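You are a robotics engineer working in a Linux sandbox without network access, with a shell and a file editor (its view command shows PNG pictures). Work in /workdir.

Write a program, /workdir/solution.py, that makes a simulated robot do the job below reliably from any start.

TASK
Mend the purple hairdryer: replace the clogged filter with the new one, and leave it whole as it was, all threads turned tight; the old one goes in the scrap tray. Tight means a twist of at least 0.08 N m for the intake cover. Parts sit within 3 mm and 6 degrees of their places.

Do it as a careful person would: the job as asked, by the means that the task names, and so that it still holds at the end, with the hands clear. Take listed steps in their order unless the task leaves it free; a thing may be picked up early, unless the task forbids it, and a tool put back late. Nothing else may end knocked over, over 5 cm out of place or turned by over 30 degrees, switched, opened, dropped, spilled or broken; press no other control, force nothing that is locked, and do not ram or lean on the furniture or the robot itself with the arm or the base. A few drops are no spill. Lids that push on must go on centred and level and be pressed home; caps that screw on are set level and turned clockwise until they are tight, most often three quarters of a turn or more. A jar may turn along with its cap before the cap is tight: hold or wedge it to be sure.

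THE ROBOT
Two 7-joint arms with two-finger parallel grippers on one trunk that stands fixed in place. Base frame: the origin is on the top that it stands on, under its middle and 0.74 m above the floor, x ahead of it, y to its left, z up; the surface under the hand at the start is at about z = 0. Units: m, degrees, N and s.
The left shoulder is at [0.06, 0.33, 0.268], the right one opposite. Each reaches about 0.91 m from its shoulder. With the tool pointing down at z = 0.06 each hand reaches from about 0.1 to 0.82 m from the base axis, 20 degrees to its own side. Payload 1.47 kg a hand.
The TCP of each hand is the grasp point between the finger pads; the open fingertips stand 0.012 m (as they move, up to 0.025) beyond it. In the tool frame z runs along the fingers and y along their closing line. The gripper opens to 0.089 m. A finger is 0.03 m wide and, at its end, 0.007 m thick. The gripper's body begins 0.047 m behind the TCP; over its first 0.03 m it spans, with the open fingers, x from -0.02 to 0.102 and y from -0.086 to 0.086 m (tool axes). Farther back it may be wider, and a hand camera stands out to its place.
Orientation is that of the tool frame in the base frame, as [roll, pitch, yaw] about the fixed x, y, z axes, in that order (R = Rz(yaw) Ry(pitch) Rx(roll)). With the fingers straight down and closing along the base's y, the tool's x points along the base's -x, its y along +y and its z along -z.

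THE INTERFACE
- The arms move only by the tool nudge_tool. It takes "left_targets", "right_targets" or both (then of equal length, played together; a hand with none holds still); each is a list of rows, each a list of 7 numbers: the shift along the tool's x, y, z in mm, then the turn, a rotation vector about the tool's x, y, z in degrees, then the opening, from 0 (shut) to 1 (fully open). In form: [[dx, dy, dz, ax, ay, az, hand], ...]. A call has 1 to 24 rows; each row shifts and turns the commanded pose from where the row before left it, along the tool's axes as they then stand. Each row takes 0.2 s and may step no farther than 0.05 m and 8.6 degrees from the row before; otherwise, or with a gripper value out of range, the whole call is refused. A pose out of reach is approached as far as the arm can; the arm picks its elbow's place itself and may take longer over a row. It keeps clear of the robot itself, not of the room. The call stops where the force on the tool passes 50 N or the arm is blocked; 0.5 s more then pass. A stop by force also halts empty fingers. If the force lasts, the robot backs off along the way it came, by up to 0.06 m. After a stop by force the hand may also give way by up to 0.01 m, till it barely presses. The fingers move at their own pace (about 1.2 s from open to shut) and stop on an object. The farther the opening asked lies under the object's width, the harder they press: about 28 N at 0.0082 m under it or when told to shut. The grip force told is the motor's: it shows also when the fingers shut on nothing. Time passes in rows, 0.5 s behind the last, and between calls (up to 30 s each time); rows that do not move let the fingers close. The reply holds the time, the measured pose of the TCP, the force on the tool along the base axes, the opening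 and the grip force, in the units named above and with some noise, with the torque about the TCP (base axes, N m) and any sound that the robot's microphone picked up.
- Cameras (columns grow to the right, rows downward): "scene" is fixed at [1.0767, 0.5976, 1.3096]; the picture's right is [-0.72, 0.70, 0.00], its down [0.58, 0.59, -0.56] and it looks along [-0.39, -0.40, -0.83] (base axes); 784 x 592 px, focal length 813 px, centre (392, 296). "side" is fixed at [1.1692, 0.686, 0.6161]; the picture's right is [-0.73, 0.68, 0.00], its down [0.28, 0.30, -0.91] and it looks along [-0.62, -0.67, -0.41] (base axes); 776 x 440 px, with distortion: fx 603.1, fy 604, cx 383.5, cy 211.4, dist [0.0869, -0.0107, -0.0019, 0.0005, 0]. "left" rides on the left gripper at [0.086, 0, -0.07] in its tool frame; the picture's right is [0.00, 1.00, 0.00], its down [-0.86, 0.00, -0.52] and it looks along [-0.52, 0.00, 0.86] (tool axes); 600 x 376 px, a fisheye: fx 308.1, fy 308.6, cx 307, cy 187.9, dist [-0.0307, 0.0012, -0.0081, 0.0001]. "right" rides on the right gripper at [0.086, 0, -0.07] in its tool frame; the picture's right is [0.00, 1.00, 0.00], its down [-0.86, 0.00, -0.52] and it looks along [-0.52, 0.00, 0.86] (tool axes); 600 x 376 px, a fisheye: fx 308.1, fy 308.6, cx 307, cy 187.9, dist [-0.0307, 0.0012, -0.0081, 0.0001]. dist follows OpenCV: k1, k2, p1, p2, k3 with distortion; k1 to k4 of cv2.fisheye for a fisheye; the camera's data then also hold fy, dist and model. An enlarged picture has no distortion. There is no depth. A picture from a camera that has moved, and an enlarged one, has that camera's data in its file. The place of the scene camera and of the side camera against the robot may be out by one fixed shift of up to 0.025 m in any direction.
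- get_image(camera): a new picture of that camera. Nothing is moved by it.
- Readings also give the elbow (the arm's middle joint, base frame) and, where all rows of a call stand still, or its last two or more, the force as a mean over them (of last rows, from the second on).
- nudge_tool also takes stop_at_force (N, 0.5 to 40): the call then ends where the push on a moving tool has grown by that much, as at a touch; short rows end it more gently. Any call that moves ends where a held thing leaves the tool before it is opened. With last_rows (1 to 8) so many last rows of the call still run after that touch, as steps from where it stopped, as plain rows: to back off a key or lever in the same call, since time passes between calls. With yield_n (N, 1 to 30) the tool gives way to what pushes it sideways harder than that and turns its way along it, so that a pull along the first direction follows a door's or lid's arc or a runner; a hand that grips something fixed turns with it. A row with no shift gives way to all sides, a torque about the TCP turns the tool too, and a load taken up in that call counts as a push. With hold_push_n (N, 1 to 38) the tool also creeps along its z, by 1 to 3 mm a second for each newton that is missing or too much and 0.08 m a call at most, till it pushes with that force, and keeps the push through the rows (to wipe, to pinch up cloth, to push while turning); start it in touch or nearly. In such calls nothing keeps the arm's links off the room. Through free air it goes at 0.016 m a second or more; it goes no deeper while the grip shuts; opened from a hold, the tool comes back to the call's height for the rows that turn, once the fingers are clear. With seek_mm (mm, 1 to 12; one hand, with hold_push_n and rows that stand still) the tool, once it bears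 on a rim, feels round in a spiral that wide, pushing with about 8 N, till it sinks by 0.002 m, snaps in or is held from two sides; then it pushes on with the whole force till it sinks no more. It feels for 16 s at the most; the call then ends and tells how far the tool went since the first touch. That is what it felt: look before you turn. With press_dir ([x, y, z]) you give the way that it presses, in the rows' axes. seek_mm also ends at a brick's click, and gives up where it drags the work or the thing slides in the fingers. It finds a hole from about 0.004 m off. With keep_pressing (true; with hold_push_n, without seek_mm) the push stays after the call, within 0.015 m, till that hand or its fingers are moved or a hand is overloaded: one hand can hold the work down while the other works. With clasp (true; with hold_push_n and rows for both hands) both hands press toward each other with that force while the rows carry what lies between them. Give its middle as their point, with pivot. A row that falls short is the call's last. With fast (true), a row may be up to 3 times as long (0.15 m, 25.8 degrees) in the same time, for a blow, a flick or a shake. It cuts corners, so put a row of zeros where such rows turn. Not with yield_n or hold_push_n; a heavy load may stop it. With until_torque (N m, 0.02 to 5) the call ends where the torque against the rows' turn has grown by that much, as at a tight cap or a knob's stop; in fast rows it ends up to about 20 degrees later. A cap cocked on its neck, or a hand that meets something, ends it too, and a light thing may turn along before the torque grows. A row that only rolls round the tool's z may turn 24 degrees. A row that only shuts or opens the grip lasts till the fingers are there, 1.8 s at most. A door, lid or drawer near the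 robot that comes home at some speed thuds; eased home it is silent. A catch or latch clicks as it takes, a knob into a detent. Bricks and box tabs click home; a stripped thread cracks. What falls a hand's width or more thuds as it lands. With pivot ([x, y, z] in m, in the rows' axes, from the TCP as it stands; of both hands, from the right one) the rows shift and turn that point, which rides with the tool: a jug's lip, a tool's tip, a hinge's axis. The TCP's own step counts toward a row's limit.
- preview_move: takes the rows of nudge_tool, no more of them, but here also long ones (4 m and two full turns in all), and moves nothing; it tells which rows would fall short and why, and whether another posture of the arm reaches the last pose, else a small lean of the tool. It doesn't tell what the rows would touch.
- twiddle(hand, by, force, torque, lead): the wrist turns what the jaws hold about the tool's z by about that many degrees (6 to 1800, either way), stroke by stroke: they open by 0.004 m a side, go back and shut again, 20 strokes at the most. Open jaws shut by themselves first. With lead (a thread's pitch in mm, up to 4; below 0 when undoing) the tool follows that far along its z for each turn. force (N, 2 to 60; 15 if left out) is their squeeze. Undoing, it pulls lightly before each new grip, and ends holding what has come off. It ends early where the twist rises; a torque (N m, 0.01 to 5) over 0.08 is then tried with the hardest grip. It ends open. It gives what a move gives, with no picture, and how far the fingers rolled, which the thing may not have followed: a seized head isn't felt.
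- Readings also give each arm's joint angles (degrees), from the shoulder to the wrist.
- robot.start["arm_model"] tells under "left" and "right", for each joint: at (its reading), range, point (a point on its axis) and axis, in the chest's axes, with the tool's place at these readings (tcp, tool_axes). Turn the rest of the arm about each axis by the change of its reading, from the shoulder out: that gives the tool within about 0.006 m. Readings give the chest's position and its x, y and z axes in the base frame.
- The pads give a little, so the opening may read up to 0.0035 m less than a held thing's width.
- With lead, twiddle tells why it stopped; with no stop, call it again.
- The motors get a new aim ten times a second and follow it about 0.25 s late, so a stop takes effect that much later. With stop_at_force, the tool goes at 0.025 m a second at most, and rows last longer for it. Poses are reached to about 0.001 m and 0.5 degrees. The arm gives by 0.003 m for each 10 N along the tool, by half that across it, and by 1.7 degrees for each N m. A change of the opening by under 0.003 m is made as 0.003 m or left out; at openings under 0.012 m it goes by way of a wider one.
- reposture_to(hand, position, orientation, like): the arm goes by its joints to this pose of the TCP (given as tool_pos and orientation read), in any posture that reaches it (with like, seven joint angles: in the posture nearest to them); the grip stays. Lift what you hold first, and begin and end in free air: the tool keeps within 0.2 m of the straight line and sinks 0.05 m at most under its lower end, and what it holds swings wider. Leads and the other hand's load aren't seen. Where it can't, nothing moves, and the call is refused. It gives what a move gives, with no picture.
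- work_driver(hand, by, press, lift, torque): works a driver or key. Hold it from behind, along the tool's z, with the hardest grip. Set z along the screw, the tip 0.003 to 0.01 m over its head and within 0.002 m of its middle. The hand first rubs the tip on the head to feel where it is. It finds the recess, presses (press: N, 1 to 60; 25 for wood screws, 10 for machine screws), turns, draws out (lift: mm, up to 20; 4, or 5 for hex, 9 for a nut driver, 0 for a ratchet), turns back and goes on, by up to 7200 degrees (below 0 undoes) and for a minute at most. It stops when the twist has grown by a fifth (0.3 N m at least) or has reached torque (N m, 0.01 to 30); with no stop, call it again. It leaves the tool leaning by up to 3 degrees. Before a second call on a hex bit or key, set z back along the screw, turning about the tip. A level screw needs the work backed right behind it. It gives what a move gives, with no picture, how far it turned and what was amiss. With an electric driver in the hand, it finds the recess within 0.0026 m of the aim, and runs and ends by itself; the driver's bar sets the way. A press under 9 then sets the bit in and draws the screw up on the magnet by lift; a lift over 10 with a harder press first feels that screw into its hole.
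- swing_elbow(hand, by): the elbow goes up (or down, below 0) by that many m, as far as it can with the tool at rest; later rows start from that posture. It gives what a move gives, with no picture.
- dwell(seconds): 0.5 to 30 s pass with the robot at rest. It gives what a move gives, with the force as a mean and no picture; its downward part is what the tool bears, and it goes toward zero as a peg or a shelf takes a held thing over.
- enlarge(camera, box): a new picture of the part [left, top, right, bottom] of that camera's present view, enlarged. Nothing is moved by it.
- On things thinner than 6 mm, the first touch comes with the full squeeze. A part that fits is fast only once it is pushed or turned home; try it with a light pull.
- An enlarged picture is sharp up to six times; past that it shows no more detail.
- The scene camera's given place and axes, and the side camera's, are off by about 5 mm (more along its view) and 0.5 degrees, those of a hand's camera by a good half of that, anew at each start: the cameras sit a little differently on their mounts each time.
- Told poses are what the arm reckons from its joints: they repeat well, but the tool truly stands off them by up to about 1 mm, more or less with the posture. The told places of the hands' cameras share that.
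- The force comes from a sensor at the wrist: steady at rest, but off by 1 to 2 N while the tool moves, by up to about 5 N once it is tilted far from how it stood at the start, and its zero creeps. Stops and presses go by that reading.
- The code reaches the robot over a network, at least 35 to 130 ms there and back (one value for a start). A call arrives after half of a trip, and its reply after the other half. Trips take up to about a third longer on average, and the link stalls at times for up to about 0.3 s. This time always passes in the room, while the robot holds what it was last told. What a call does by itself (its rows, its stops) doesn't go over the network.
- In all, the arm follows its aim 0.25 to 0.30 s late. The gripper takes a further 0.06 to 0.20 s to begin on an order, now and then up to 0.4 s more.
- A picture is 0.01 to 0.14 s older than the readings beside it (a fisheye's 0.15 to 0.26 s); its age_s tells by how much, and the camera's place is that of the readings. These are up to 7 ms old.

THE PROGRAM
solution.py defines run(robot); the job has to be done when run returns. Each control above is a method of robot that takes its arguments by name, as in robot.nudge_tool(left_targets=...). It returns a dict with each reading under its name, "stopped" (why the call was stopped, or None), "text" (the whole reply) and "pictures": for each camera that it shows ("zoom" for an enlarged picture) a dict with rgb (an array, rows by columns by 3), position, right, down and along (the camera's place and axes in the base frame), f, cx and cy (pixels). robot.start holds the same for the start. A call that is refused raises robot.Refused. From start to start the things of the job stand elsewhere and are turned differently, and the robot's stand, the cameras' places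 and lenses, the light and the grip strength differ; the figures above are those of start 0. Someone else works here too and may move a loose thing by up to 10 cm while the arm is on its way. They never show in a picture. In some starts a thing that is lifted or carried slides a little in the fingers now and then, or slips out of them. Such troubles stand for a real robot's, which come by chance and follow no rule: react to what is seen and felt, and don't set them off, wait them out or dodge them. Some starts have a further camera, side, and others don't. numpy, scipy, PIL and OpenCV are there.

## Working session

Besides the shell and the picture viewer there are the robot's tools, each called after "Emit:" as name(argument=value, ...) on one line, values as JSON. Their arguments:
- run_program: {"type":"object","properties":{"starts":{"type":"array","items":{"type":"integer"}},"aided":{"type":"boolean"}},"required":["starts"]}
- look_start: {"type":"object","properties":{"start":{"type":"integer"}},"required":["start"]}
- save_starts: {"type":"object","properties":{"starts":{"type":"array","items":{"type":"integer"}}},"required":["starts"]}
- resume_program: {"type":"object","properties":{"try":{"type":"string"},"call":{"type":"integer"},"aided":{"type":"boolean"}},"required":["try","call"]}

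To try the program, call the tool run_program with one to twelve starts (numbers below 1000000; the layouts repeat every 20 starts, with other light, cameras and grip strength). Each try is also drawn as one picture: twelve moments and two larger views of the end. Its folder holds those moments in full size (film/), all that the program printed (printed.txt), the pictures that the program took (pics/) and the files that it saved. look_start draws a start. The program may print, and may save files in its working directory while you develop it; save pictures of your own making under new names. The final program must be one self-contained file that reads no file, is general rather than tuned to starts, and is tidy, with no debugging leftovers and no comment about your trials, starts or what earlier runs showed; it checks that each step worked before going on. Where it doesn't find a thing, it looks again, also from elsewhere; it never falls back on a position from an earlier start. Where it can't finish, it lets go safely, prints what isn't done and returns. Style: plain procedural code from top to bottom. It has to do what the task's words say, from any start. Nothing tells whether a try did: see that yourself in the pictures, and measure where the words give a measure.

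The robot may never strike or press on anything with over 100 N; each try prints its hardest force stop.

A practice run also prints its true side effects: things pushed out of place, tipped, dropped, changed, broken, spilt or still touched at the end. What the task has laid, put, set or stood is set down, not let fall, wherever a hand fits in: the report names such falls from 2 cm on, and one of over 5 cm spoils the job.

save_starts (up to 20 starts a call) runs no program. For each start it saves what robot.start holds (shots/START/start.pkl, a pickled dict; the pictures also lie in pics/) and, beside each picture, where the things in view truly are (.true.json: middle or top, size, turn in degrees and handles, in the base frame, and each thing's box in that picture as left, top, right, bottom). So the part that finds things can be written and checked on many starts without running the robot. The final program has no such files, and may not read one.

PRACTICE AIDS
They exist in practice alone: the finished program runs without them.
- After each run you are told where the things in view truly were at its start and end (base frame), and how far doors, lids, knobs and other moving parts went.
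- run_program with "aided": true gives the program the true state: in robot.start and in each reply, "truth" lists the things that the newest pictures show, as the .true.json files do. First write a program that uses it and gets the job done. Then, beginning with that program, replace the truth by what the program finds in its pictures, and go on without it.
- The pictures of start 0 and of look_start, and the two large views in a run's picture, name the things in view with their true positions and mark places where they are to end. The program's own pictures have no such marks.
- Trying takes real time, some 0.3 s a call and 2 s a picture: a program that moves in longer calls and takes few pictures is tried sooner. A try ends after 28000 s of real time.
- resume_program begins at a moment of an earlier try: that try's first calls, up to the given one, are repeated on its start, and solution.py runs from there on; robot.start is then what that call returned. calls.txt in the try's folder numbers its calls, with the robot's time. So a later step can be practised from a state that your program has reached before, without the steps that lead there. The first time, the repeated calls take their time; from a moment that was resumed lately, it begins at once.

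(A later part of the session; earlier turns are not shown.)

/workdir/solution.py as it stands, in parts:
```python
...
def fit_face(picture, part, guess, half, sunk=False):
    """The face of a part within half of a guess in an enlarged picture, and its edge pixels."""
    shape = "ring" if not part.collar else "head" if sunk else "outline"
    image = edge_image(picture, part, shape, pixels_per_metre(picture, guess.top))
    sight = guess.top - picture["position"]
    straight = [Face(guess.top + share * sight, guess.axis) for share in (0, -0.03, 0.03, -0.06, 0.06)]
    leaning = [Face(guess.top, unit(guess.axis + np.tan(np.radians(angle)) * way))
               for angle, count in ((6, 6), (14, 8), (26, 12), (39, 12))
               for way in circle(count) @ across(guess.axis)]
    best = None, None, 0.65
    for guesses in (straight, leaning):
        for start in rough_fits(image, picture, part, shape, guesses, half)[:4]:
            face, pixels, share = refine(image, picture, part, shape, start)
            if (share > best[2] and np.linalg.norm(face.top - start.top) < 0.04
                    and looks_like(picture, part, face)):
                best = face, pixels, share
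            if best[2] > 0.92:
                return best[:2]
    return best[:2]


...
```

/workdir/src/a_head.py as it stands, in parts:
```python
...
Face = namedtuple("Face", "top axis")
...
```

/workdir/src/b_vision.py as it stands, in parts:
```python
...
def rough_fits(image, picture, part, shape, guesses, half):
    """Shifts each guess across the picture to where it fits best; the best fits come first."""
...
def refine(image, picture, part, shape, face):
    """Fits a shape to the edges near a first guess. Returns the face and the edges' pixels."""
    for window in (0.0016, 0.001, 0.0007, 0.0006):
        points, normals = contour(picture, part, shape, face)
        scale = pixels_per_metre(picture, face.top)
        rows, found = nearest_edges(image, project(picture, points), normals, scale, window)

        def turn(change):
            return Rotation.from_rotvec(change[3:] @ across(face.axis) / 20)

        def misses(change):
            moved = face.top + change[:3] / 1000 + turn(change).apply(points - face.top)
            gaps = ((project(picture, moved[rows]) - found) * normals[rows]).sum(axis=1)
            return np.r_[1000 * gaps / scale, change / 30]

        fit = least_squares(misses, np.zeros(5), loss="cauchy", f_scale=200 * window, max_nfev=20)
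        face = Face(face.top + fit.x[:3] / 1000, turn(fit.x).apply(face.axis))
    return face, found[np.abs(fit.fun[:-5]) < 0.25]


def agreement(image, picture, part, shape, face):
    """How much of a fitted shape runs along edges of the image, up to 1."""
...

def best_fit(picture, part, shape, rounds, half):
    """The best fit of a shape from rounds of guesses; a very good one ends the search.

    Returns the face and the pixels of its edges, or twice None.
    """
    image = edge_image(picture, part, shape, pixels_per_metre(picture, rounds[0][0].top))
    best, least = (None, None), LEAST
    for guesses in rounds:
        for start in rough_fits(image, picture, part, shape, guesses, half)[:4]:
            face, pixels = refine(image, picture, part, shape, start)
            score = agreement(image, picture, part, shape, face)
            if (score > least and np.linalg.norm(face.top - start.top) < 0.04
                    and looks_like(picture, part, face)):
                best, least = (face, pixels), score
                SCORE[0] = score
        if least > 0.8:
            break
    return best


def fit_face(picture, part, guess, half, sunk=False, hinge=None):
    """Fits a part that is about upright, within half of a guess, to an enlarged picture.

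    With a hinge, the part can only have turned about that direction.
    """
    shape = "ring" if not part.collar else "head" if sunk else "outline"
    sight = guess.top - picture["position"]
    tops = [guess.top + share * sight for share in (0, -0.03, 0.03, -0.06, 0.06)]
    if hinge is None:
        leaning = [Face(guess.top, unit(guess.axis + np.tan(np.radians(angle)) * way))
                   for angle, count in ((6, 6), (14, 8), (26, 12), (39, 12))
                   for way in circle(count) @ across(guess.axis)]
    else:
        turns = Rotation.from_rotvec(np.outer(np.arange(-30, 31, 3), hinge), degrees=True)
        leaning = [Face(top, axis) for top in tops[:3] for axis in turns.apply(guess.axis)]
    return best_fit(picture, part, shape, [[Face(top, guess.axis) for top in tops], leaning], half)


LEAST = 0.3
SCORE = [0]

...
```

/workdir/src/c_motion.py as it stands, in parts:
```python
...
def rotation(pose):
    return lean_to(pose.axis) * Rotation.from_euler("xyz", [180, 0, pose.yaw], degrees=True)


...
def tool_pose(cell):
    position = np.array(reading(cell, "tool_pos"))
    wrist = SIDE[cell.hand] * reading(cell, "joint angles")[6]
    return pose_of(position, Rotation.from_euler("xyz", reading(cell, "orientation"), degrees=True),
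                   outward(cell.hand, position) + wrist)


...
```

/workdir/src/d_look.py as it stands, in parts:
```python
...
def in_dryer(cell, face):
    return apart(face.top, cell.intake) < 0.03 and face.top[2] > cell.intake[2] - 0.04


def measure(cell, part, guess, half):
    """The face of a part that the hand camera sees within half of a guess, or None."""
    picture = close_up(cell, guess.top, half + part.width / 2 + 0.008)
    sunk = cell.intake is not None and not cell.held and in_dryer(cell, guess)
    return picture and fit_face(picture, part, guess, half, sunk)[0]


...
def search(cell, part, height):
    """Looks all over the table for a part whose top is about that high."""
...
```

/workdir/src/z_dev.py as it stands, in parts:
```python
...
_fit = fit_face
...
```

```bash
cd /workdir; cat src/e_job.py src/z_dev.py refit.py
```

```text
# ---------------------------------------------------------------- handling parts

def fingertip(width):
    """How far the fingertips stand beyond the TCP at an opening."""
    return float(np.interp(width, (0, 0.039, 0.046, 0.057, 0.089),
                           (0.025, 0.0243, 0.0235, 0.0215, 0.012)))


def grasp_pose(part, face, yaw, axis):
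    """The pose in which the fingers, along axis, take a part by the upper end of its wall."""
    tips = face.top - (fingertip(part.width) - part.hold) * face.axis
    corner = 0.015 * np.linalg.norm(np.cross(axis, face.axis))
    return Pose(tips + 0.5 * corner * face.axis + fingertip(part.width) * axis, yaw, axis)


def plan_grasp(cell, part, face):
    """Picks a hand and a pose for gripping a part; the hand leans only where it has to."""
    axis = face.axis if tilt(face.axis) > 4 else UP
    face = Face(face.top, axis)
    hands = sorted(hands_for(face.top, cell.intake), key=lambda hand: not (
        hand == cell.hand and 0.22 < apart(face.top, shoulder(hand)) < 0.68))
    for angles in ((0,), (12, 24, 36)):
        for hand in hands:
            use_hand(cell, hand)
            yaws = yaws_at(cell, face.top) if angles == (0,) else [outward(hand, face.top)]
            poses = [grasp_pose(part, face, yaw, leaning) for yaw in yaws
                     for leaning in leaning_axes(cell, face.top, axis, angles)]
            pose = best_pose(cell, part, poses, part.width + 0.025)
            if pose:
                return pose
    raise Stuck(f"neither hand reaches the {part.name}")


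def measure_again(cell, part, half):
    face = measure(cell, part, cell.seen[part], half)
    if not face:
        raise Setback(f"the {part.name} is no longer where it was")
    cell.seen[part] = face
    return face


def reach_around(cell, part):
    """Brings the open fingers down on both sides of a part; returns its face in their frame."""
    pose = plan_grasp(cell, part, cell.seen[part])
    cell.opening = min(part.width + 0.025, FULL_OPENING)
    travel(cell, shifted(pose, 0.045 * pose.axis))
    pose = grasp_pose(part, measure_again(cell, part, 0.015), pose.yaw, pose.axis)
    move(cell, shifted(pose, 0.025 * pose.axis))
    if move(cell, pose, stride=0.003, touch=4):
        raise Setback(f"the fingers met something on their way to the {part.name}")
    call(cell, "dwell", seconds=0.5)
    pose = grasp_pose(part, measure_again(cell, part, 0.008), pose.yaw, pose.axis)
    settle(cell, pose, touch=5)
    face = cell.seen[part]
    return in_tool_frame(pose, Face(face.top, face.axis if tilt(face.axis) > 4 else UP))


def check_grip(cell, part):
    if not gripping(cell) or abs(reading(cell, "gripper_width") - part.width) > 0.004:
        raise Setback(f"the fingers do not hold the {part.name}")


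def in_tool_frame(pose, face):
    back = rotation(pose).inv()
    return Face(back.apply(face.top - pose.position), back.apply(face.axis))


def lift(cell, part, grip):
    """Shuts the fingers on a part that is between them, as grip tells, and lifts it."""
    set_opening(cell, part.width - 0.005)
    check_grip(cell, part)
    cell.held, cell.grip = part, grip
    back_out(cell)


def pick_up(cell, part):
    lift(cell, part, reach_around(cell, part))


def measure_held(cell, part, exact):
    """The face of the held part, in the frame of the tool.

    If it cannot be made out and need not be exact, it is taken to sit as it was gripped.
    """
    check_grip(cell, part)
    pose = tool_pose(cell)
    turn = rotation(pose)
    guess = Face(pose.position + turn.apply(cell.grip.top), turn.apply(cell.grip.axis))
    face = measure(cell, part, guess, 0.012)
    if face:
        axis = face.axis if np.linalg.norm(face.axis - guess.axis) > 0.03 else guess.axis
        cell.grip = in_tool_frame(pose, Face(face.top, axis))
    elif exact:
        put_down(cell, part)
        raise Setback(f"the {part.name} was not seen well between the fingers")
    return cell.grip


def pose_for(held, target, yaw):
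    """The pose of the hand that brings the held face onto a target face."""
    turn = rotation(Pose(None, yaw, UP))
    turn = lean_to(target.axis) * lean_to(turn.apply(held.axis)).inv() * turn
    return pose_of(target.top - turn.apply(held.top), turn, yaw)


def let_go(cell, part):
    """Opens the fingers where they are, and draws the hand back."""
    set_opening(cell, part.width + 0.014)
    cell.held = None
    back_out(cell)


def lower_onto(cell, part, target, gap, depth, leans=(0,)):
    """Carries the held part to gap above a target, and lowers it till it bears on something.

    Returns how far above the target that is, or None if it is still free at depth below.
    """
    exact = in_dryer(cell, target)
    held = measure_held(cell, part, exact)
    for axis in leaning_axes(cell, target.top, UP, leans):
        poses = [pose_for(held, Face(target.top, axis), yaw) for yaw in yaws_at(cell, target.top)]
        pose = best_pose(cell, part, poses, part.width + 0.014)
        if pose:
            break
    else:
        raise Setback(f"the {cell.hand} hand does not reach the place for the {part.name}")
    cell.seen[part] = target
    travel(cell, shifted(pose, gap * UP))
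    pose = pose_for(measure_held(cell, part, exact), Face(target.top, axis), pose.yaw)
    settle(cell, shifted(pose, gap * UP), touch=3)
    if not move(cell, shifted(pose, -depth * UP), stride=0.0012, touch=3):
        return None
    return tool_pose(cell).position[2] - pose.position[2]


def put_down(cell, part):
    """Sets the held part down where the table is free."""
    spot = free_spot(cell, part)
    if lower_onto(cell, part, Face(spot + part.height * UP, UP), 0.014, 0.012, (0, 10)) is None:
        raise Setback(f"the {part.name} did not come to rest on the table")
    let_go(cell, part)


# ---------------------------------------------------------------- the steps of the job
# Each step looks at how things stand. It returns True if its aim is reached; otherwise it acts
# once and is called again.

def seat(cell, part):
    return Face(cell.intake + part.seat * UP, UP)


def unscrew(cell):
    """Turns the cover off its thread, and lifts it."""
    grip = reach_around(cell, COVER)
    for _ in range(3):
        reply = call(cell, "twiddle", hand=cell.hand, by=-1080, lead=-2, force=15)
        if "come off" in reply["text"]:
            lift(cell, COVER, grip)
            return
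    raise Setback("the cover has not come off")


def take_off(cell, part):
    """Gets the cover or the screen off the dryer, and onto the table."""
    if not cell.held:
        if not in_dryer(cell, locate(cell, part)):
            return True
        if part is COVER:
            unscrew(cell)
        else:
            pick_up(cell, part)
    put_down(cell, part)
    return False


def scrap(cell, part):
    """Gets the old filter into the scrap tray."""
    if not cell.held:
        face = locate(cell, part)
        if apart(face.top, cell.tray) < 0.15:
            cell.tray = tray_below(cell, cell.tray) if look_down_on(cell, cell.tray) else None
            cell.tray = locate_tray(cell) if cell.tray is None else cell.tray
            if apart(face.top, cell.tray) < 0.032 and face.top[2] < part.height + 0.012:
                return True
        use_hand(cell, hands_for(face.top, cell.tray)[0])
        pick_up(cell, part)
    tray = tray_below(cell, cell.tray) if look_down_on(cell, cell.tray) else None
    if tray is None:
        put_down(cell, part)
        cell.tray = locate_tray(cell)
        return False
    cell.tray = tray
    target = Face(np.array([*tray[:2], 0.004 + part.height]), UP)
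    height = lower_onto(cell, part, target, TRAY_HEIGHT + 0.006, 0.008, (0, 8, 16))
    if height is None or height > 0.01:
        raise Setback("the old filter did not come to rest in the tray")
    let_go(cell, part)
    return False


def find_intake(cell, below):
    """Looks at the open dryer, whose uppermost part is below, and notes where it stands."""
    guess = seat(cell, below)
    look_down_on(cell, guess.top)
    picture = close_up(cell, guess.top, 0.045)
    face = fit_face(picture, below, guess, 0.02, sunk=True)[0]
    if not face or abs(face.top[2] - guess.top[2]) > 0.012:
        raise Setback(f"the {below.name} is not seen in the dryer")
    top = at_height(picture, face, guess.top[2]).top
    if below is FAN_HUB or apart(top, cell.intake) > 0.003:
        cell.intake = top - below.seat * UP


def is_seated(cell, part, face):
    above = face.top[2] - seat(cell, part).top[2]
    return (apart(face.top, cell.intake) < 0.003 and tilt(face.axis) < 4
            and -0.003 < above < 0.003 + part.rest)


def put_on(cell, part, below):
    """Gets a part into its seat in the dryer, on top of the part below."""
    if not cell.held:
        if is_seated(cell, part, locate(cell, part)):
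            return True
        pick_up(cell, part)
    find_intake(cell, below)
    height = lower_onto(cell, part, seat(cell, part), part.entry + 0.004, 0.002)
    if height is not None and height > 0.003 + part.rest:
        raise Setback(f"the {part.name} caught {1000 * height:.0f} mm above its seat")
    let_go(cell, part)
    return False


def tighten(cell):
    """Turns the cover down till it is tight."""
    locate(cell, COVER)
    reach_around(cell, COVER)
    for _ in range(3):
        reply = call(cell, "twiddle", hand=cell.hand, by=1080, lead=2, force=15,
                     torque=TIGHT_TORQUE)
        if "stopped" in reply["text"]:
            break
    let_go(cell, COVER)
    face = locate(cell, COVER)
    return face.top[2] < cell.intake[2] + 0.002


def recover(cell):
    """Gets the hand clear after a setback, with the part if it still has a good hold on it."""
    if cell.held and not gripping(cell):
        cell.held = None
    if not cell.held:
        set_opening(cell, max(cell.opening, reading(cell, "gripper_width") + 0.01))
    back_out(cell)


def persist(cell, step, *arguments):
    """Repeats a step till it sees its aim reached."""
    troubled = False
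    for _ in range(12):
        try:
            if troubled:
                recover(cell)
            troubled = False
            if step(cell, *arguments):
                return
        except Setback as setback:
            print(f"  trying again: {setback}")
            troubled = True
    raise Stuck("too many attempts have failed")


def find_things(cell):
    """Parks the hands, and finds the dryer, the new filter and the tray."""
    for hand in SIDE:
        cell.hand = hand
        park(cell)
    cell.seen[COVER] = search(cell, COVER, DRYER_HEIGHT)
    for hand in reversed(hands_for(cell.seen[COVER].top)):
        persist(cell, get_bearings, hand)
    locate(cell, NEW_FILTER)
    cell.tray = locate_tray(cell)
    for part in (SCREEN, OLD_FILTER):
        cell.seen[part] = seat(cell, part)
    return True


def give_up(cell):
    """Sets down what the hand holds, and takes the hand away."""
    for action in (recover, lambda _: cell.held and put_down(cell, cell.held), park):
        try:
            action(cell)
        except (Setback, Stuck, cell.robot.Refused) as trouble:
            print(f"  while letting go: {trouble}")


def run(robot):
    cell = SimpleNamespace(
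        robot=robot, readings=dict(robot.start), hand="left", opening=FULL_OPENING, held=None, grip=None,
        mount_error={hand: np.zeros(6) for hand in SIDE}, seen={}, survey=[],
        intake=None, handle=None, tray=None)
    steps = [("find the dryer, the new filter and the tray", find_things),
             ("unscrew the intake cover", take_off, COVER),
             ("lift off the lint screen", take_off, SCREEN),
             ("lay the clogged filter in the scrap tray", scrap, OLD_FILTER),
             ("put in the new filter", put_on, NEW_FILTER, FAN_HUB),
             ("put back the lint screen", put_on, SCREEN, NEW_FILTER),
             ("put back the intake cover", put_on, COVER, SCREEN),
             ("tighten the intake cover", tighten)]
    for number, (name, *step) in enumerate(steps):
        try:
            persist(cell, *step)
        except (Stuck, robot.Refused) as trouble:
            print(f"Stopped, because {trouble}.")
            give_up(cell)
            print("Not done: " + "; ".join(entry[0] for entry in steps[number:]))
            return
        print(f"Done: {name}")
    park(cell)


# ---- development hooks
import pickle as _pk, time as _tm
np.set_printoptions(precision=1, suppress=True, linewidth=200)
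_T = {}; _N = [0]; _FITS = []; _NOW = [0]
class _Spy:
    def __init__(s, r): s._r = r; s.start = r.start; s.Refused = r.Refused; _note(r.start)
    def __getattr__(s, n):
        f = getattr(s._r, n)
        def g(**k):
            r = f(**k); _N[0] += 1; _note(r); _NOW[0] = r.get('time_s', _NOW[0])
            if n == 'twiddle' or (n == 'nudge_tool' and (r['stopped'] or 'reach' in r['text'])):
                h = k.get('hand') or ('left' if 'left_targets' in k else 'right')
                print('    #', _N[0], n, h, r[h+'_tool_pos'], 'F', r[h+'_ft_force'], 'T', r[h+'_wrist_torque'], 'w', r[h+'_gripper_width'], *([[round(q) for q in r[h+'_joint angles']]] if 'reach' in r['text'] else []), [('TOUCH' if 'as much as was asked' in l else l[:230]) for l in r['text'].split('\n') if not l.startswith(('left', 'right', 'time_s', 'chest', 'truth'))])
            if n == 'preview_move' and 'every row' not in r['text']: print('    # preview', r['text'][:150].replace('\n', ' '))
            return r
        return g
def _note(r):
    t = r.get('truth')
    if t:
        for x in (t['things'] if isinstance(t, dict) else t): _T[x['name']] = dict(x, n=_N[0])
_fit = fit_face
def fit_face(picture, part, guess, half, sunk=False):
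    t0 = _tm.process_time(); face, px = _fit(picture, part, guess, half, sunk)
    x = _T.get('purple hairdryer' if part is FAN_HUB else part.name); tr = None; txt = ''
    if x and x['n'] == _N[0]:
        tr = x; txt = f"T {[round(1000*v) for v in x['centre']]} tilt {x['tilt']}"
        if face and part is not FAN_HUB: txt += f" err {1000*(face.top-[*x['centre'][:2], x['foot_top_z'][1]])}"
    print('   ', _N[0], f'{_NOW[0]:.0f}s', part.name, face and f'{1000*face.top} tilt {tilt(face.axis):.1f} n {len(px)}', txt, f'{_tm.process_time()-t0:.1f}s')
    _FITS.append((_N[0], {k: v for k, v in picture.items() if k != 'rgb'}, part.name, tuple(guess), half, face and tuple(face), tr, dict(_T), sunk))
    return face, px
_cal = calibrate
def calibrate(cell):
    out = _cal(cell); e = cell.mount_error[cell.hand]
    print('    cal', cell.hand, 1000*out[0], 1000*e[:3], np.degrees(e[3:]), 'handle', bearing(handle_way(out[1], out[0])))
    return out
_low = lower_onto
def lower_onto(cell, part, target, *a):
    out = _low(cell, part, target, *a); print('    lowered', part.name, 1000*target.top, out and round(1000*out, 1)); return out
_run = run
def run(robot):
    try: _run(_Spy(robot))
    finally:
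        _pk.dump(_FITS, open('fits.pkl', 'wb')); print('.' * 100 + '\n' + ('.' * 100 + '\n') * 0)
import os,time,sys,pickle,glob,json
exec(open('src/a_head.py').read()+open('src/b_vision.py').read())
np.set_printoptions(precision=1,suppress=True,linewidth=200)
PARTS={p.name:p for p in (COVER,SCREEN,OLD_FILTER,NEW_FILTER,FAN_HUB)}
def cases(run):
    files={}
    for f in sorted(glob.glob(f'{run}/pics/*zoom.json')):
        if 'true' in f: continue
        j=json.load(open(f)); files.setdefault((round(j['f']),round(j['cx']),round(j['cy'])),[]).append((np.array(j['position']),f))
    last=''
    for e in pickle.load(open(f'{run}/fits.pkl','rb')):
        n,p,name,guess,half,face,tr,T=e[:8]
        k=(round(p['f']),round(p['cx']),round(p['cy']))
        ks=[q for q in files if max(abs(a-b) for a,b in zip(q,k))<=1]
        fs=sorted(f for q in ks for pos,f in files[q] if np.linalg.norm(pos-p['position'])<0.012)
        fs=[f for f in fs if f>last] or fs[-1:]
        if not fs: continue
        last=fs[0]; p=dict(p,rgb=cv2.imread(last[:-4]+'png')[:,:,::-1].copy())
        sunk=e[8] if len(e)>8 else 0.17<guess[0][2]<0.19
        yield last[:-5],p,PARTS[name],Face(*guess),half,sunk,face and Face(*face),tr,T
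if __name__=='__main__':
  OUT=[]
  for run in sys.argv[2:]:
    for f,p,part,guess,half,sunk,old,tr,T in cases(run):
        if sys.argv[1] not in part.name and sys.argv[1]!='all': continue
        if os.environ.get('ONLY') and f[-8:-5] not in os.environ['ONLY']: continue
        t=time.time(); face,px=fit_face(p,part,guess,half,sunk,p['right'] if half==0.012 else None); t=time.time()-t
        txt=''
        if len(OUT)<16 and sys.argv[1]!='all':
            im=p['rgb'].copy()
            if face:
                for q in project(p,contour(p,part,'ring' if not part.collar else 'head' if sunk else 'outline',face)[0]): cv2.circle(im,(int(q[0]),int(q[1])),2,(255,0,0),-1)
                for q in px: cv2.circle(im,(int(q[0]),int(q[1])),2,(0,255,0),-1)
            cv2.putText(im,f[5:8]+' '+f[-8:-5],(5,25),0,0.8,(255,255,0),2); OUT.append(cv2.resize(im,(400,400),interpolation=cv2.INTER_AREA))
        if face and tr and part is not FAN_HUB: txt=f"err {1000*(face.top-[*tr['centre'][:2],tr['foot_top_z'][1]])} truetilt {tr['tilt']}"
        print(f[5:8],f[-8:-5],part.name,'sunk' if sunk else '',f"d={np.linalg.norm(p['position']-guess.top):.2f}",face and f'{1000*face.top} tilt {tilt(face.axis):.1f} n {len(px)} q {SCORE[0]:.2f}',txt,f'{t:.1f}s')
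  if OUT:
    OUT+=[0*OUT[0]]*(-len(OUT)%4); cv2.imwrite('m.png',np.vstack([np.hstack(OUT[i:i+4]) for i in range(0,len(OUT),4)])[...,::-1])
```

```bash
cd /workdir; python3 refit.py "new filter" runs/014_start0 | cut -c1-170
```

```text
014 065 new filter  d=0.32 [695.1  80.3  37.1] tilt 0.4 n 182 q 0.64 err [1.1 1.3 3.1] truetilt 0 0.7s
014 189 new filter  d=0.31 [695.4  80.   37.6] tilt 0.5 n 177 q 0.65 err [1.4 1.  3.6] truetilt 0 0.7s
014 193 new filter  d=0.16 [695.3  79.5  35.5] tilt 0.1 n 260 q 0.70 err [1.3 0.5 1.5] truetilt 0 0.4s
014 197 new filter  d=0.12 [695.1  79.6  34.8] tilt 0.1 n 260 q 0.66 err [1.1 0.6 0.8] truetilt 0 0.5s
014 205 new filter  d=0.12 [553.8  64.3 256.6] tilt 0.4 n 260 q 0.64 err [0.8 0.3 0.6] truetilt 0 0.6s
014 208 new filter  d=0.12 [568.5  72.9 196.1] tilt 9.8 n 178 q 0.63 err [14.5  8.9 -2.9] truetilt 0 0.7s
014 217 new filter  d=0.12 [561.5  68.2 247.5] tilt 23.0 n 136 q 0.39 err [ 7.5  4.2 -8.5] truetilt 1 0.7s
014 220 new filter  d=0.13 [567.8  72.1 191.2] tilt 27.9 n 136 q 0.49 err [ 12.8   7.1 -12.8] truetilt 8 0.7s
014 230 new filter sunk d=0.20 [552.8  62.5 186.2] tilt 8.2 n 150 q 0.57 err [-0.2 -0.5 -1.8] truetilt 8 0.6s
014 233 new filter sunk d=0.16 [552.7  62.7 185.4] tilt 7.8 n 155 q 0.53 err [-0.3 -0.3 -2.6] truetilt 8 0.6s
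014 238 new filter sunk d=0.12 [553.   62.7 185.7] tilt 8.1 n 170 q 0.50 err [-0.  -0.3 -2.3] truetilt 8 0.5s
014 246 new filter  d=0.12 [554.7  64.3 256. ] tilt 2.8 n 260 q 0.62 err [ 1.7  0.3 -1. ] truetilt 3 0.6s
014 249 new filter  d=0.13 [558.   67.9 201.7] tilt 2.6 n 259 q 0.62 err [ 1.   0.9 -0.3] truetilt 3 0.6s
014 259 new filter  d=0.13 [554.   64.5 255.9] tilt 3.3 n 258 q 0.61 err [ 1.   0.5 -1.1] truetilt 3 0.7s
014 262 new filter  d=0.13 [566.7  72.9 191.7] tilt 18.5 n 157 q 0.55 err [ 12.7   6.9 -12.3] truetilt 7 0.7s
014 271 new filter  d=0.12 [553.  64. 256.] tilt 3.1 n 262 q 0.61 err [ 1.  1. -1.] truetilt 3 0.6s
014 274 new filter  d=0.12 [563.9  70.3 191. ] tilt 3.1 n 158 q 0.55 err [10.9  6.3 -7. ] truetilt 0 0.7s
014 282 new filter  d=0.12 [553.4  64.5 255.1] tilt 3.1 n 258 q 0.63 err [ 1.4  0.5 -0.9] truetilt 3 0.6s
014 285 new filter  d=0.12 [564.8  71.9 189.9] tilt 3.2 n 180 q 0.64 err [11.8  6.9 -9.1] truetilt 2 0.7s
014 291 new filter  d=0.12 [553.7  64.9 256. ] tilt 2.8 n 263 q 0.62 err [ 1.7  0.9 -1. ] truetilt 3 0.6s
014 294 new filter  d=0.12 [566.1  72.6 191.9] tilt 2.2 n 177 q 0.65 err [13.1  7.6 -7.1] truetilt 2 0.7s
014 301 new filter  d=0.12 [564.6  67.7 247.6] tilt 63.3 n 164 q 0.43 err [11.6  4.7 -8.4] truetilt 3 0.8s
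014 304 new filter  d=0.11 [553.   63.9 206.5] tilt 3.7 n 129 q 0.42 err [-1.   4.9 -1.5] truetilt 43 0.7s
014 308 new filter  d=0.11 [357.8 -28.9 255.6] tilt 51.1 n 135 q 0.35 err [16.8  2.1  0.6] truetilt 3 0.7s
014 311 new filter  d=0.12 [341.7 -31.8  51.3] tilt 5.0 n 132 q 0.60 err [ 3.7  0.2 -1.7] truetilt 28 0.7s
014 318 new filter  d=0.11 [565.6  71.6 258.4] tilt 39.4 n 114 q 0.40 err [12.6  8.6 -1.6] truetilt 11 0.7s
014 321 new filter  d=0.12 [554.3  67.1 206. ] tilt 6.3 n 113 q 0.45 err [-1.7  4.1 -1. ] truetilt 39 0.7s
014 327 new filter  d=0.11 [565.1  69.6 255.4] tilt 55.5 n 130 q 0.44 err [13.1  6.6 -5.6] truetilt 11 0.7s
014 330 new filter  d=0.11 [552.2  65.2 203.7] tilt 22.5 n 127 q 0.54 err [-3.8  1.2 -4.3] truetilt 41 0.7s
014 337 new filter  d=0.11 [567.1  71.7 259.4] tilt 53.4 n 101 q 0.44 err [15.1  8.7 -0.6] truetilt 11 0.6s
014 340 new filter  d=0.11 [552.3  66.6 203.8] tilt 21.3 n 110 q 0.51 err [-3.7  2.6 -5.2] truetilt 41 0.7s
014 346 new filter  d=0.11 [565.9  71.5 257.8] tilt 54.7 n 124 q 0.46 err [13.9  8.5 -2.2] truetilt 11 0.6s
014 349 new filter  d=0.11 [554.5  65.3 205.8] tilt 2.2 n 124 q 0.50 err [-2.5  1.3 -3.2] truetilt 41 0.6s
014 355 new filter  d=0.11 [355.3 -28.5 258.5] tilt 34.3 n 92 q 0.37 err [15.3 -0.5 -3.5] truetilt 11 0.6s
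014 359 new filter  d=0.11 [343.2 -26.1  48.7] tilt 3.9 n 125 q 0.63 err [ 3.2  0.9 -0.3] truetilt 22 0.6s
```

View /workdir/m.png

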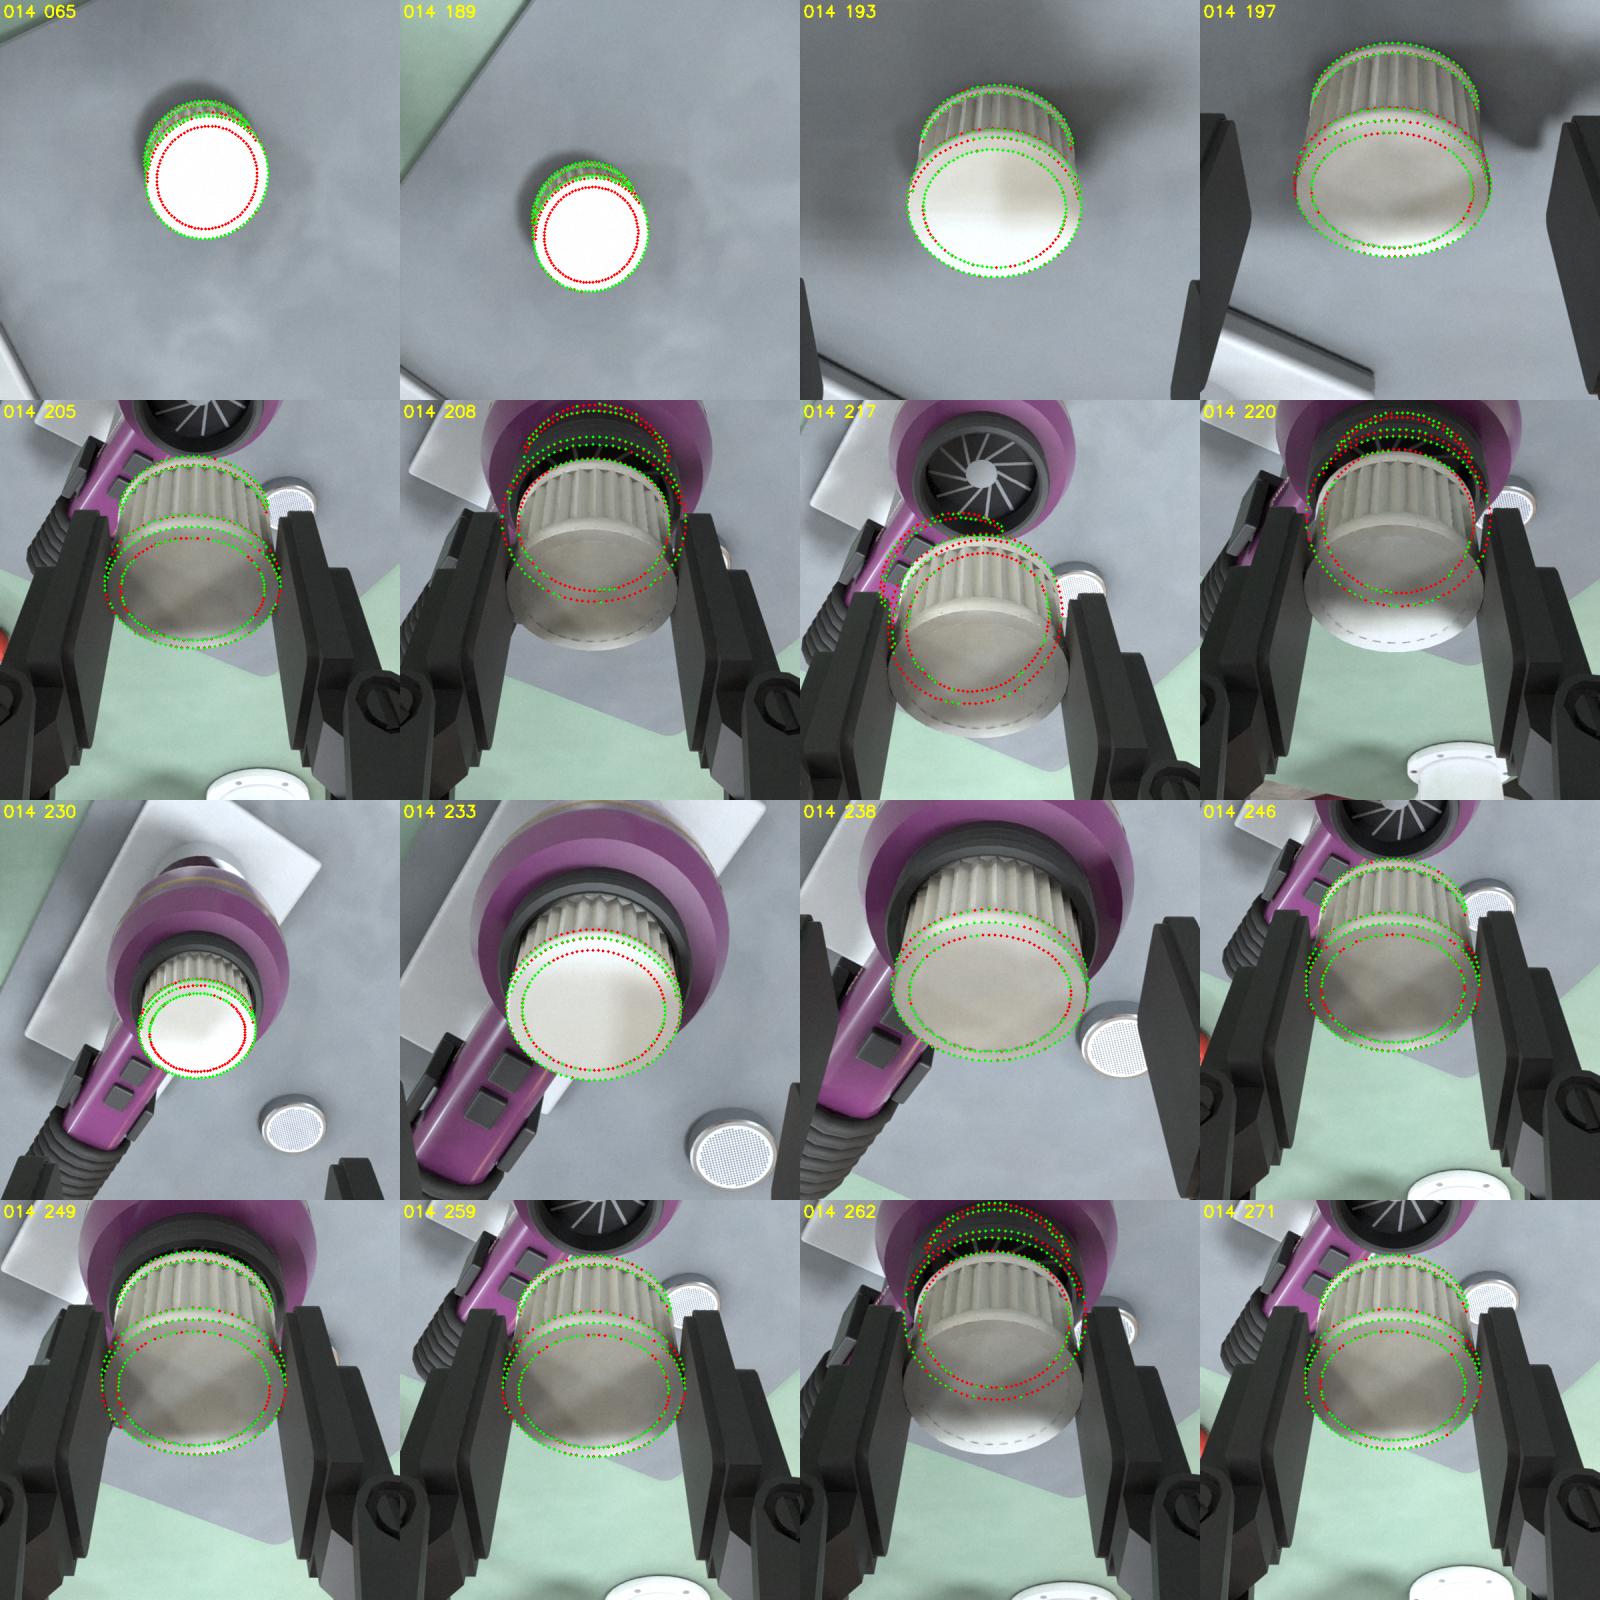

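```bash
cd /workdir; python3 - <<'E'
import re
p='src/b_vision.py'; s=open(p).read()
s=s.replace('''    """Fits a shape to the edges near a first guess. Returns the face and the edges' pixels."""''',
'''    """Fits a shape to the edges near a first guess.

    Returns the face, the pixels of the edges that lie on it, and their share of the shape.
    """''')
s=s.replace('''    return face, found[np.abs(fit.fun[:-5]) < 0.25]
''','''    found = found[np.abs(fit.fun[:-5]) < 0.25]
    return face, found, len(found) / len(points)
''')
s=s.replace('''        for start in rough_fits(image, picture, part, shape, guesses, half)[:4]:
            face, pixels = refine(image, picture, part, shape, start)
            score = agreement(image, picture, part, shape, face)
''','''        for start in guesses[:1] + rough_fits(image, picture, part, shape, guesses, half)[:4]:
            face, pixels, share = refine(image, picture, part, shape, start)
            score = share * agreement(image, picture, part, shape, face)
''')
s=s.replace("SCORE[0] = score","SCORE[:] = score, share")
s=s.replace("LEAST = 0.3\nSCORE = [0]","LEAST = 0.1\nSCORE = [0, 0]")
open(p,'w').write(s)
p='refit.py'; s=open(p).read()
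s=s.replace("q {SCORE[0]:.2f}","q {SCORE[0]:.2f} sh {SCORE[1]:.2f}")
open(p,'w').write(s)
E
python3 refit.py all runs/014_start0 | cut -c1-150
```

```text
014 012 intake cover  d=0.20 [550.2  65.4 186.1] tilt 0.2 n 90 q 1.00 sh 1.00 err [-2.8  1.4 -2.9] truetilt 0 0.2s
014 016 intake cover  d=0.20 [550.3  65.3 186.2] tilt 0.2 n 90 q 1.00 sh 1.00 err [-2.7  1.3 -2.8] truetilt 0 0.2s
014 024 intake cover  d=0.13 [556.3  66.6 186.2] tilt 0.5 n 90 q 1.00 sh 1.00 err [ 3.3  2.6 -2.8] truetilt 0 0.2s
014 027 intake cover  d=0.20 [551.7  67.5 186.2] tilt 0.3 n 90 q 1.00 sh 1.00 err [-1.3  3.5 -2.8] truetilt 0 0.1s
014 031 intake cover  d=0.13 [550.9  62.9 186.3] tilt 0.3 n 90 q 1.00 sh 1.00 err [-2.1 -1.1 -2.7] truetilt 0 0.1s
014 034 intake cover  d=0.20 [555.6  61.8 186.2] tilt 0.4 n 90 q 1.00 sh 1.00 err [ 2.6 -2.2 -2.8] truetilt 0 0.2s
014 041 intake cover sunk d=0.20 [551.2  66.8 191.7] tilt 0.4 n 90 q 1.00 sh 1.00 err [-1.8  2.8  2.7] truetilt 0 0.2s
014 049 intake cover  d=0.13 [556.8  63.9 190.8] tilt 0.8 n 90 q 1.00 sh 1.00 err [ 3.8 -0.1  1.8] truetilt 0 0.2s
014 052 intake cover  d=0.20 [553.2  67.5 191.7] tilt 0.4 n 90 q 1.00 sh 1.00 err [0.2 3.5 2.7] truetilt 0 0.1s
014 056 intake cover  d=0.13 [549.9  64.4 190.7] tilt 0.5 n 90 q 1.00 sh 1.00 err [-3.1  0.4  1.7] truetilt 0 0.2s
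014 059 intake cover  d=0.20 [553.2  60.8 191.1] tilt 0.7 n 90 q 1.00 sh 1.00 err [ 0.2 -3.2  2.1] truetilt 0 0.2s
014 065 new filter  d=0.32 [695.1  80.3  37.1] tilt 0.4 n 182 q 0.40 sh 0.63 err [1.1 1.3 3.1] truetilt 0 0.8s
014 075 intake cover sunk d=0.20 [553.5  64.5 189.9] tilt 0.6 n 90 q 1.00 sh 1.00 err [0.5 0.5 0.9] truetilt 0 0.2s
014 078 intake cover sunk d=0.14 [553.3  64.2 189.4] tilt 0.6 n 90 q 1.00 sh 1.00 err [0.3 0.2 0.4] truetilt 0 0.1s
014 083 intake cover sunk d=0.11 [553.5  64.  189.3] tilt 0.6 n 90 q 1.00 sh 1.00 err [ 0.5 -0.   0.3] truetilt 0 0.1s
014 099 intake cover  d=0.11 [550.7 254.4 272.7] tilt 0.7 n 90 q 1.00 sh 1.00 err [ 0.7 -0.6 -0.3] truetilt 1 0.2s
014 103 intake cover  d=0.11 [548.2 256.   49.7] tilt 0.6 n 90 q 1.00 sh 1.00 err [ 0.2  0.  -0.3] truetilt 1 0.1s
014 113 intake cover  d=0.32 [550.1 256.7  33.3] tilt 0.3 n 90 q 1.00 sh 1.00 err [1.1 0.7 0.3] truetilt 0 0.2s
014 116 lint screen sunk d=0.20 [554.   64.6 185.2] tilt 0.8 n 90 q 0.99 sh 1.00 err [1.  0.6 1.2] truetilt 0 0.2s
014 119 lint screen sunk d=0.16 [553.5  64.1 184.5] tilt 0.4 n 90 q 0.99 sh 1.00 err [0.5 0.1 0.5] truetilt 0 0.1s
014 124 lint screen sunk d=0.12 [553.5  63.6 184.3] tilt 0.4 n 90 q 0.99 sh 1.00 err [ 0.5 -0.4  0.3] truetilt 0 0.2s
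014 135 lint screen  d=0.12 [449.7 -79.1 256.3] tilt 0.4 n 90 q 0.99 sh 1.00 err [ 0.7 -0.1  0.3] truetilt 1 0.2s
014 138 lint screen  d=0.12 [449.5 -79.5  29.5] tilt 1.2 n 90 q 0.99 sh 1.00 err [ 0.5 -0.5 -0.5] truetilt 1 0.1s
014 148 lint screen  d=0.34 [450.7 -80.1  21.1] tilt 0.7 n 87 q 0.96 sh 0.97 err [ 1.7 -0.1  1.1] truetilt 0 0.2s
014 151 clogged filter sunk d=0.20 [554.5  64.3 183.9] tilt 1.2 n 216 q 0.90 sh 0.99 err [1.5 0.3 1.9] truetilt 0 0.2s
014 154 clogged filter sunk d=0.16 [554.2  64.3 183.5] tilt 0.8 n 209 q 0.81 sh 0.95 err [1.2 0.3 1.5] truetilt 0 0.2s
014 159 clogged filter sunk d=0.12 [554.3  64.4 183.1] tilt 0.7 n 216 q 0.90 sh 0.99 err [1.3 0.4 1.1] truetilt 0 0.2s
014 169 clogged filter  d=0.12 [149.8  98.2 253.7] tilt 1.1 n 277 q 0.83 sh 0.94 err [ 0.8  0.2 -0.3] truetilt 1 0.2s
014 172 clogged filter  d=0.12 [149.5  96.6  59.6] tilt 0.4 n 271 q 0.81 sh 0.92 err [ 0.5 -0.4 -1.4] truetilt 1 0.2s
014 183 clogged filter  d=0.32 [152.4  95.6  31. ] tilt 0.2 n 269 q 0.82 sh 0.91 err [ 1.4 -0.4  1. ] truetilt 0 0.3s
014 189 new filter  d=0.31 [695.4  80.   37.6] tilt 0.5 n 177 q 0.39 sh 0.60 err [1.4 1.  3.6] truetilt 0 0.8s
014 193 new filter  d=0.16 [695.3  79.5  35.5] tilt 0.1 n 262 q 0.62 sh 0.88 err [1.3 0.5 1.5] truetilt 0 0.6s
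014 197 new filter  d=0.12 [695.1  79.5  34.8] tilt 0.1 n 261 q 0.58 sh 0.88 err [1.1 0.5 0.8] truetilt 0 0.6s
014 204 fan hub sunk d=0.20 [554.4  63.9 155.6] tilt 0.5 n 90 q 0.99 sh 1.00  0.2s
014 205 new filter  d=0.12 [553.8  64.3 256.6] tilt 0.3 n 262 q 0.56 sh 0.88 err [0.8 0.3 0.6] truetilt 0 0.6s
014 208 new filter  d=0.12 [554.4  64.7 199.4] tilt 0.4 n 273 q 0.58 sh 0.92 err [0.4 0.7 0.4] truetilt 0 0.8s
014 216 fan hub sunk d=0.20 [553.8  64.  155.1] tilt 0.5 n 90 q 0.99 sh 1.00  0.2s
014 217 new filter  d=0.12 [558.3  66.7 242. ] tilt 22.4 n 140 q 0.19 sh 0.49 err [  4.3   2.7 -14. ] truetilt 1 0.8s
014 220 new filter  d=0.13 [567.8  72.1 191.2] tilt 27.9 n 136 q 0.24 sh 0.50 err [ 12.8   7.1 -12.8] truetilt 8 0.8s
014 230 new filter sunk d=0.20 [552.8  62.5 186.2] tilt 8.2 n 150 q 0.39 sh 0.68 err [-0.2 -0.5 -1.8] truetilt 8 0.7s
014 233 new filter sunk d=0.16 [552.7  62.7 185.4] tilt 7.8 n 155 q 0.38 sh 0.71 err [-0.3 -0.3 -2.6] truetilt 8 0.6s
014 238 new filter sunk d=0.12 [553.   62.7 185.7] tilt 8.1 n 170 q 0.39 sh 0.78 err [-0.  -0.3 -2.3] truetilt 8 0.6s
014 245 fan hub sunk d=0.20 [553.7  64.8 155.2] tilt 0.2 n 90 q 0.99 sh 1.00  0.2s
014 246 new filter  d=0.12 [554.7  64.3 256. ] tilt 2.8 n 260 q 0.54 sh 0.88 err [ 1.7  0.3 -1. ] truetilt 3 0.7s
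014 249 new filter  d=0.13 [558.   67.9 201.7] tilt 2.6 n 261 q 0.55 sh 0.89 err [ 1.   0.9 -0.3] truetilt 3 0.8s
014 258 fan hub sunk d=0.20 [552.9  64.2 155.5] tilt 0.3 n 90 q 0.99 sh 1.00  0.2s
014 259 new filter  d=0.13 [554.   64.5 255.9] tilt 3.3 n 259 q 0.53 sh 0.87 err [ 1.   0.5 -1.1] truetilt 3 0.7s
014 262 new filter  d=0.13 [566.7  72.9 191.7] tilt 18.5 n 157 q 0.30 sh 0.56 err [ 12.7   6.9 -12.3] truetilt 7 0.8s
014 270 fan hub sunk d=0.20 [553.   64.5 155.7] tilt 0.6 n 90 q 0.99 sh 1.00  0.2s
014 271 new filter  d=0.12 [553.  64. 256.] tilt 3.1 n 262 q 0.55 sh 0.89 err [ 1.  1. -1.] truetilt 3 0.7s
014 274 new filter  d=0.12 [553.8  64.1 199. ] tilt 0.4 n 270 q 0.58 sh 0.91 err [0.8 0.1 1. ] truetilt 0 0.8s
014 281 fan hub sunk d=0.20 [553.   64.3 155. ] tilt 0.1 n 90 q 0.99 sh 1.00  0.2s
014 282 new filter  d=0.12 [553.4  64.5 255.1] tilt 3.1 n 260 q 0.55 sh 0.88 err [ 1.4  0.5 -0.9] truetilt 3 0.7s
014 285 new filter  d=0.12 [554.   65.5 199.3] tilt 1.5 n 259 q 0.53 sh 0.88 err [1.  0.5 0.3] truetilt 2 0.8s
014 290 fan hub sunk d=0.20 [553.   64.3 155.4] tilt 0.5 n 90 q 0.99 sh 1.00  0.2s
014 291 new filter  d=0.12 [553.7  64.9 256. ] tilt 2.8 n 263 q 0.55 sh 0.89 err [ 1.7  0.9 -1. ] truetilt 3 0.7s
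014 294 new filter  d=0.12 [554.1  65.3 198.7] tilt 1.6 n 263 q 0.55 sh 0.89 err [ 1.1  0.3 -0.3] truetilt 2 0.8s
014 300 fan hub sunk d=0.20 [552.8  64.  154. ] tilt 0.2 n 90 q 0.99 sh 1.00  0.1s
014 301 new filter  d=0.12 [564.6  67.7 247.6] tilt 63.3 n 164 q 0.22 sh 0.52 err [11.6  4.7 -8.4] truetilt 3 0.8s
014 304 new filter  d=0.11 [553.   63.9 206.5] tilt 3.7 n 129 q 0.20 sh 0.49 err [-1.   4.9 -1.5] truetilt 43 0.8s
014 308 new filter  d=0.11 [357.8 -28.9 255.6] tilt 51.1 n 135 q 0.19 sh 0.52 err [16.8  2.1  0.6] truetilt 3 0.7s
014 311 new filter  d=0.12 [341.7 -31.8  51.3] tilt 5.0 n 132 q 0.32 sh 0.53 err [ 3.7  0.2 -1.7] truetilt 28 0.7s
014 317 fan hub sunk d=0.20 [552.9  64.1 155.1] tilt 0.4 n 90 q 0.99 sh 1.00  0.2s
014 318 new filter  d=0.11 [565.6  71.6 258.4] tilt 39.4 n 114 q 0.21 sh 0.54 err [12.6  8.6 -1.6] truetilt 11 0.7s
014 321 new filter  d=0.12 [553.   66.  206.4] tilt 7.4 n 126 q 0.23 sh 0.55 err [-3.   3.  -0.6] truetilt 39 0.8s
014 326 fan hub sunk d=0.20 [552.6  64.1 155.1] tilt 0.6 n 90 q 0.99 sh 1.00  0.2s
014 327 new filter  d=0.11 [566.2  68.8 256.9] tilt 33.9 n 129 q 0.23 sh 0.55 err [14.2  5.8 -4.1] truetilt 11 0.8s
014 330 new filter  d=0.11 [552.2  65.2 203.7] tilt 22.5 n 127 q 0.29 sh 0.53 err [-3.8  1.2 -4.3] truetilt 41 0.8s
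014 336 fan hub sunk d=0.20 [552.8  64.1 155.4] tilt 0.4 n 90 q 0.99 sh 1.00  0.1s
014 337 new filter  d=0.11 [565.5  67.9 256.7] tilt 32.2 n 133 q 0.24 sh 0.54 err [13.5  4.9 -3.3] truetilt 11 0.8s
014 340 new filter  d=0.11 [553.6  65.9 205.9] tilt 2.4 n 120 q 0.26 sh 0.53 err [-2.4  1.9 -3.1] truetilt 41 0.8s
014 345 fan hub sunk d=0.20 [552.8  64.2 155. ] tilt 0.6 n 90 q 0.99 sh 1.00  0.2s
014 346 new filter  d=0.11 [569.5  72.9 261.1] tilt 48.0 n 119 q 0.25 sh 0.63 err [17.5  9.9  1.1] truetilt 11 0.8s
014 349 new filter  d=0.11 [554.5  65.3 205.8] tilt 2.2 n 124 q 0.27 sh 0.54 err [-2.5  1.3 -3.2] truetilt 41 0.7s
014 355 new filter  d=0.11 [359.5 -25.3 261.7] tilt 59.6 n 156 q 0.16 sh 0.52 err [19.5  2.7 -0.3] truetilt 11 0.7s
014 359 new filter  d=0.11 [343.1 -25.9  48.5] tilt 4.5 n 128 q 0.34 sh 0.55 err [ 3.1  1.1 -0.5] truetilt 22 0.7s
```

```bash
cd /workdir; python3 - <<'E'
def sub(p,a,b,n=1):
    s=open(p).read(); assert s.count(a)>=1,(p,a); open(p,'w').write(s.replace(a,b))
p='src/b_vision.py'
sub(p,'''def best_fit(picture, part, shape, rounds, half):
    """The best fit of a shape from rounds of guesses; a very good one ends the search.
''','''def best_fit(picture, part, shape, rounds, half, least):
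    """The best fit of a shape from rounds of guesses, if it scores over least (up to 1).
''')
sub(p,"    best, least = (None, None), LEAST\n","    best = None, None\n")
sub(p,'''    With a hinge, the part can only have turned about that direction.
''','''    A part between the fingers can only have turned about their closing line, the hinge; as
    it is close and seen whole, it has to fit better.
''')
sub(p,'''    return best_fit(picture, part, shape, [[Face(top, guess.axis) for top in tops], leaning], half)


LEAST = 0.1
''','''    rounds = [[Face(top, guess.axis) for top in tops], leaning]
    return best_fit(picture, part, shape, rounds, half, 0.27 if hinge is None else 0.4)


''')
p='src/d_look.py'
sub(p,'''    sunk = cell.intake is not None and not cell.held and in_dryer(cell, guess)
    return picture and fit_face(picture, part, guess, half, sunk)[0]
''','''    if part is cell.held:
        sunk, hinge = False, rotation(tool_pose(cell)).apply([0, 1, 0])
    else:
        sunk, hinge = cell.intake is not None and in_dryer(cell, guess), None
    return picture and fit_face(picture, part, guess, half, sunk, hinge)[0]
''')
p='src/z_dev.py'
sub(p,"def fit_face(picture, part, guess, half, sunk=False):","def fit_face(picture, part, guess, half, sunk=False, hinge=None):")
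sub(p,"_fit(picture, part, guess, half, sunk)","_fit(picture, part, guess, half, sunk, hinge)")
sub(p,"n {len(px)}'","n {len(px)} q {SCORE[0]:.2f}'")
sub(p,"dict(_T), sunk))","dict(_T), sunk, hinge))")
p='refit.py'
sub(p,"        yield last[:-5],p,","        p['hinge']=e[9] if len(e)>9 else p['right'] if half==0.012 else None\n        yield last[:-5],p,")
sub(p,"p['right'] if half==0.012 else None); t=","p['hinge']); t=")
E
./mk.sh dev
```

```text
1286 solution.py
```

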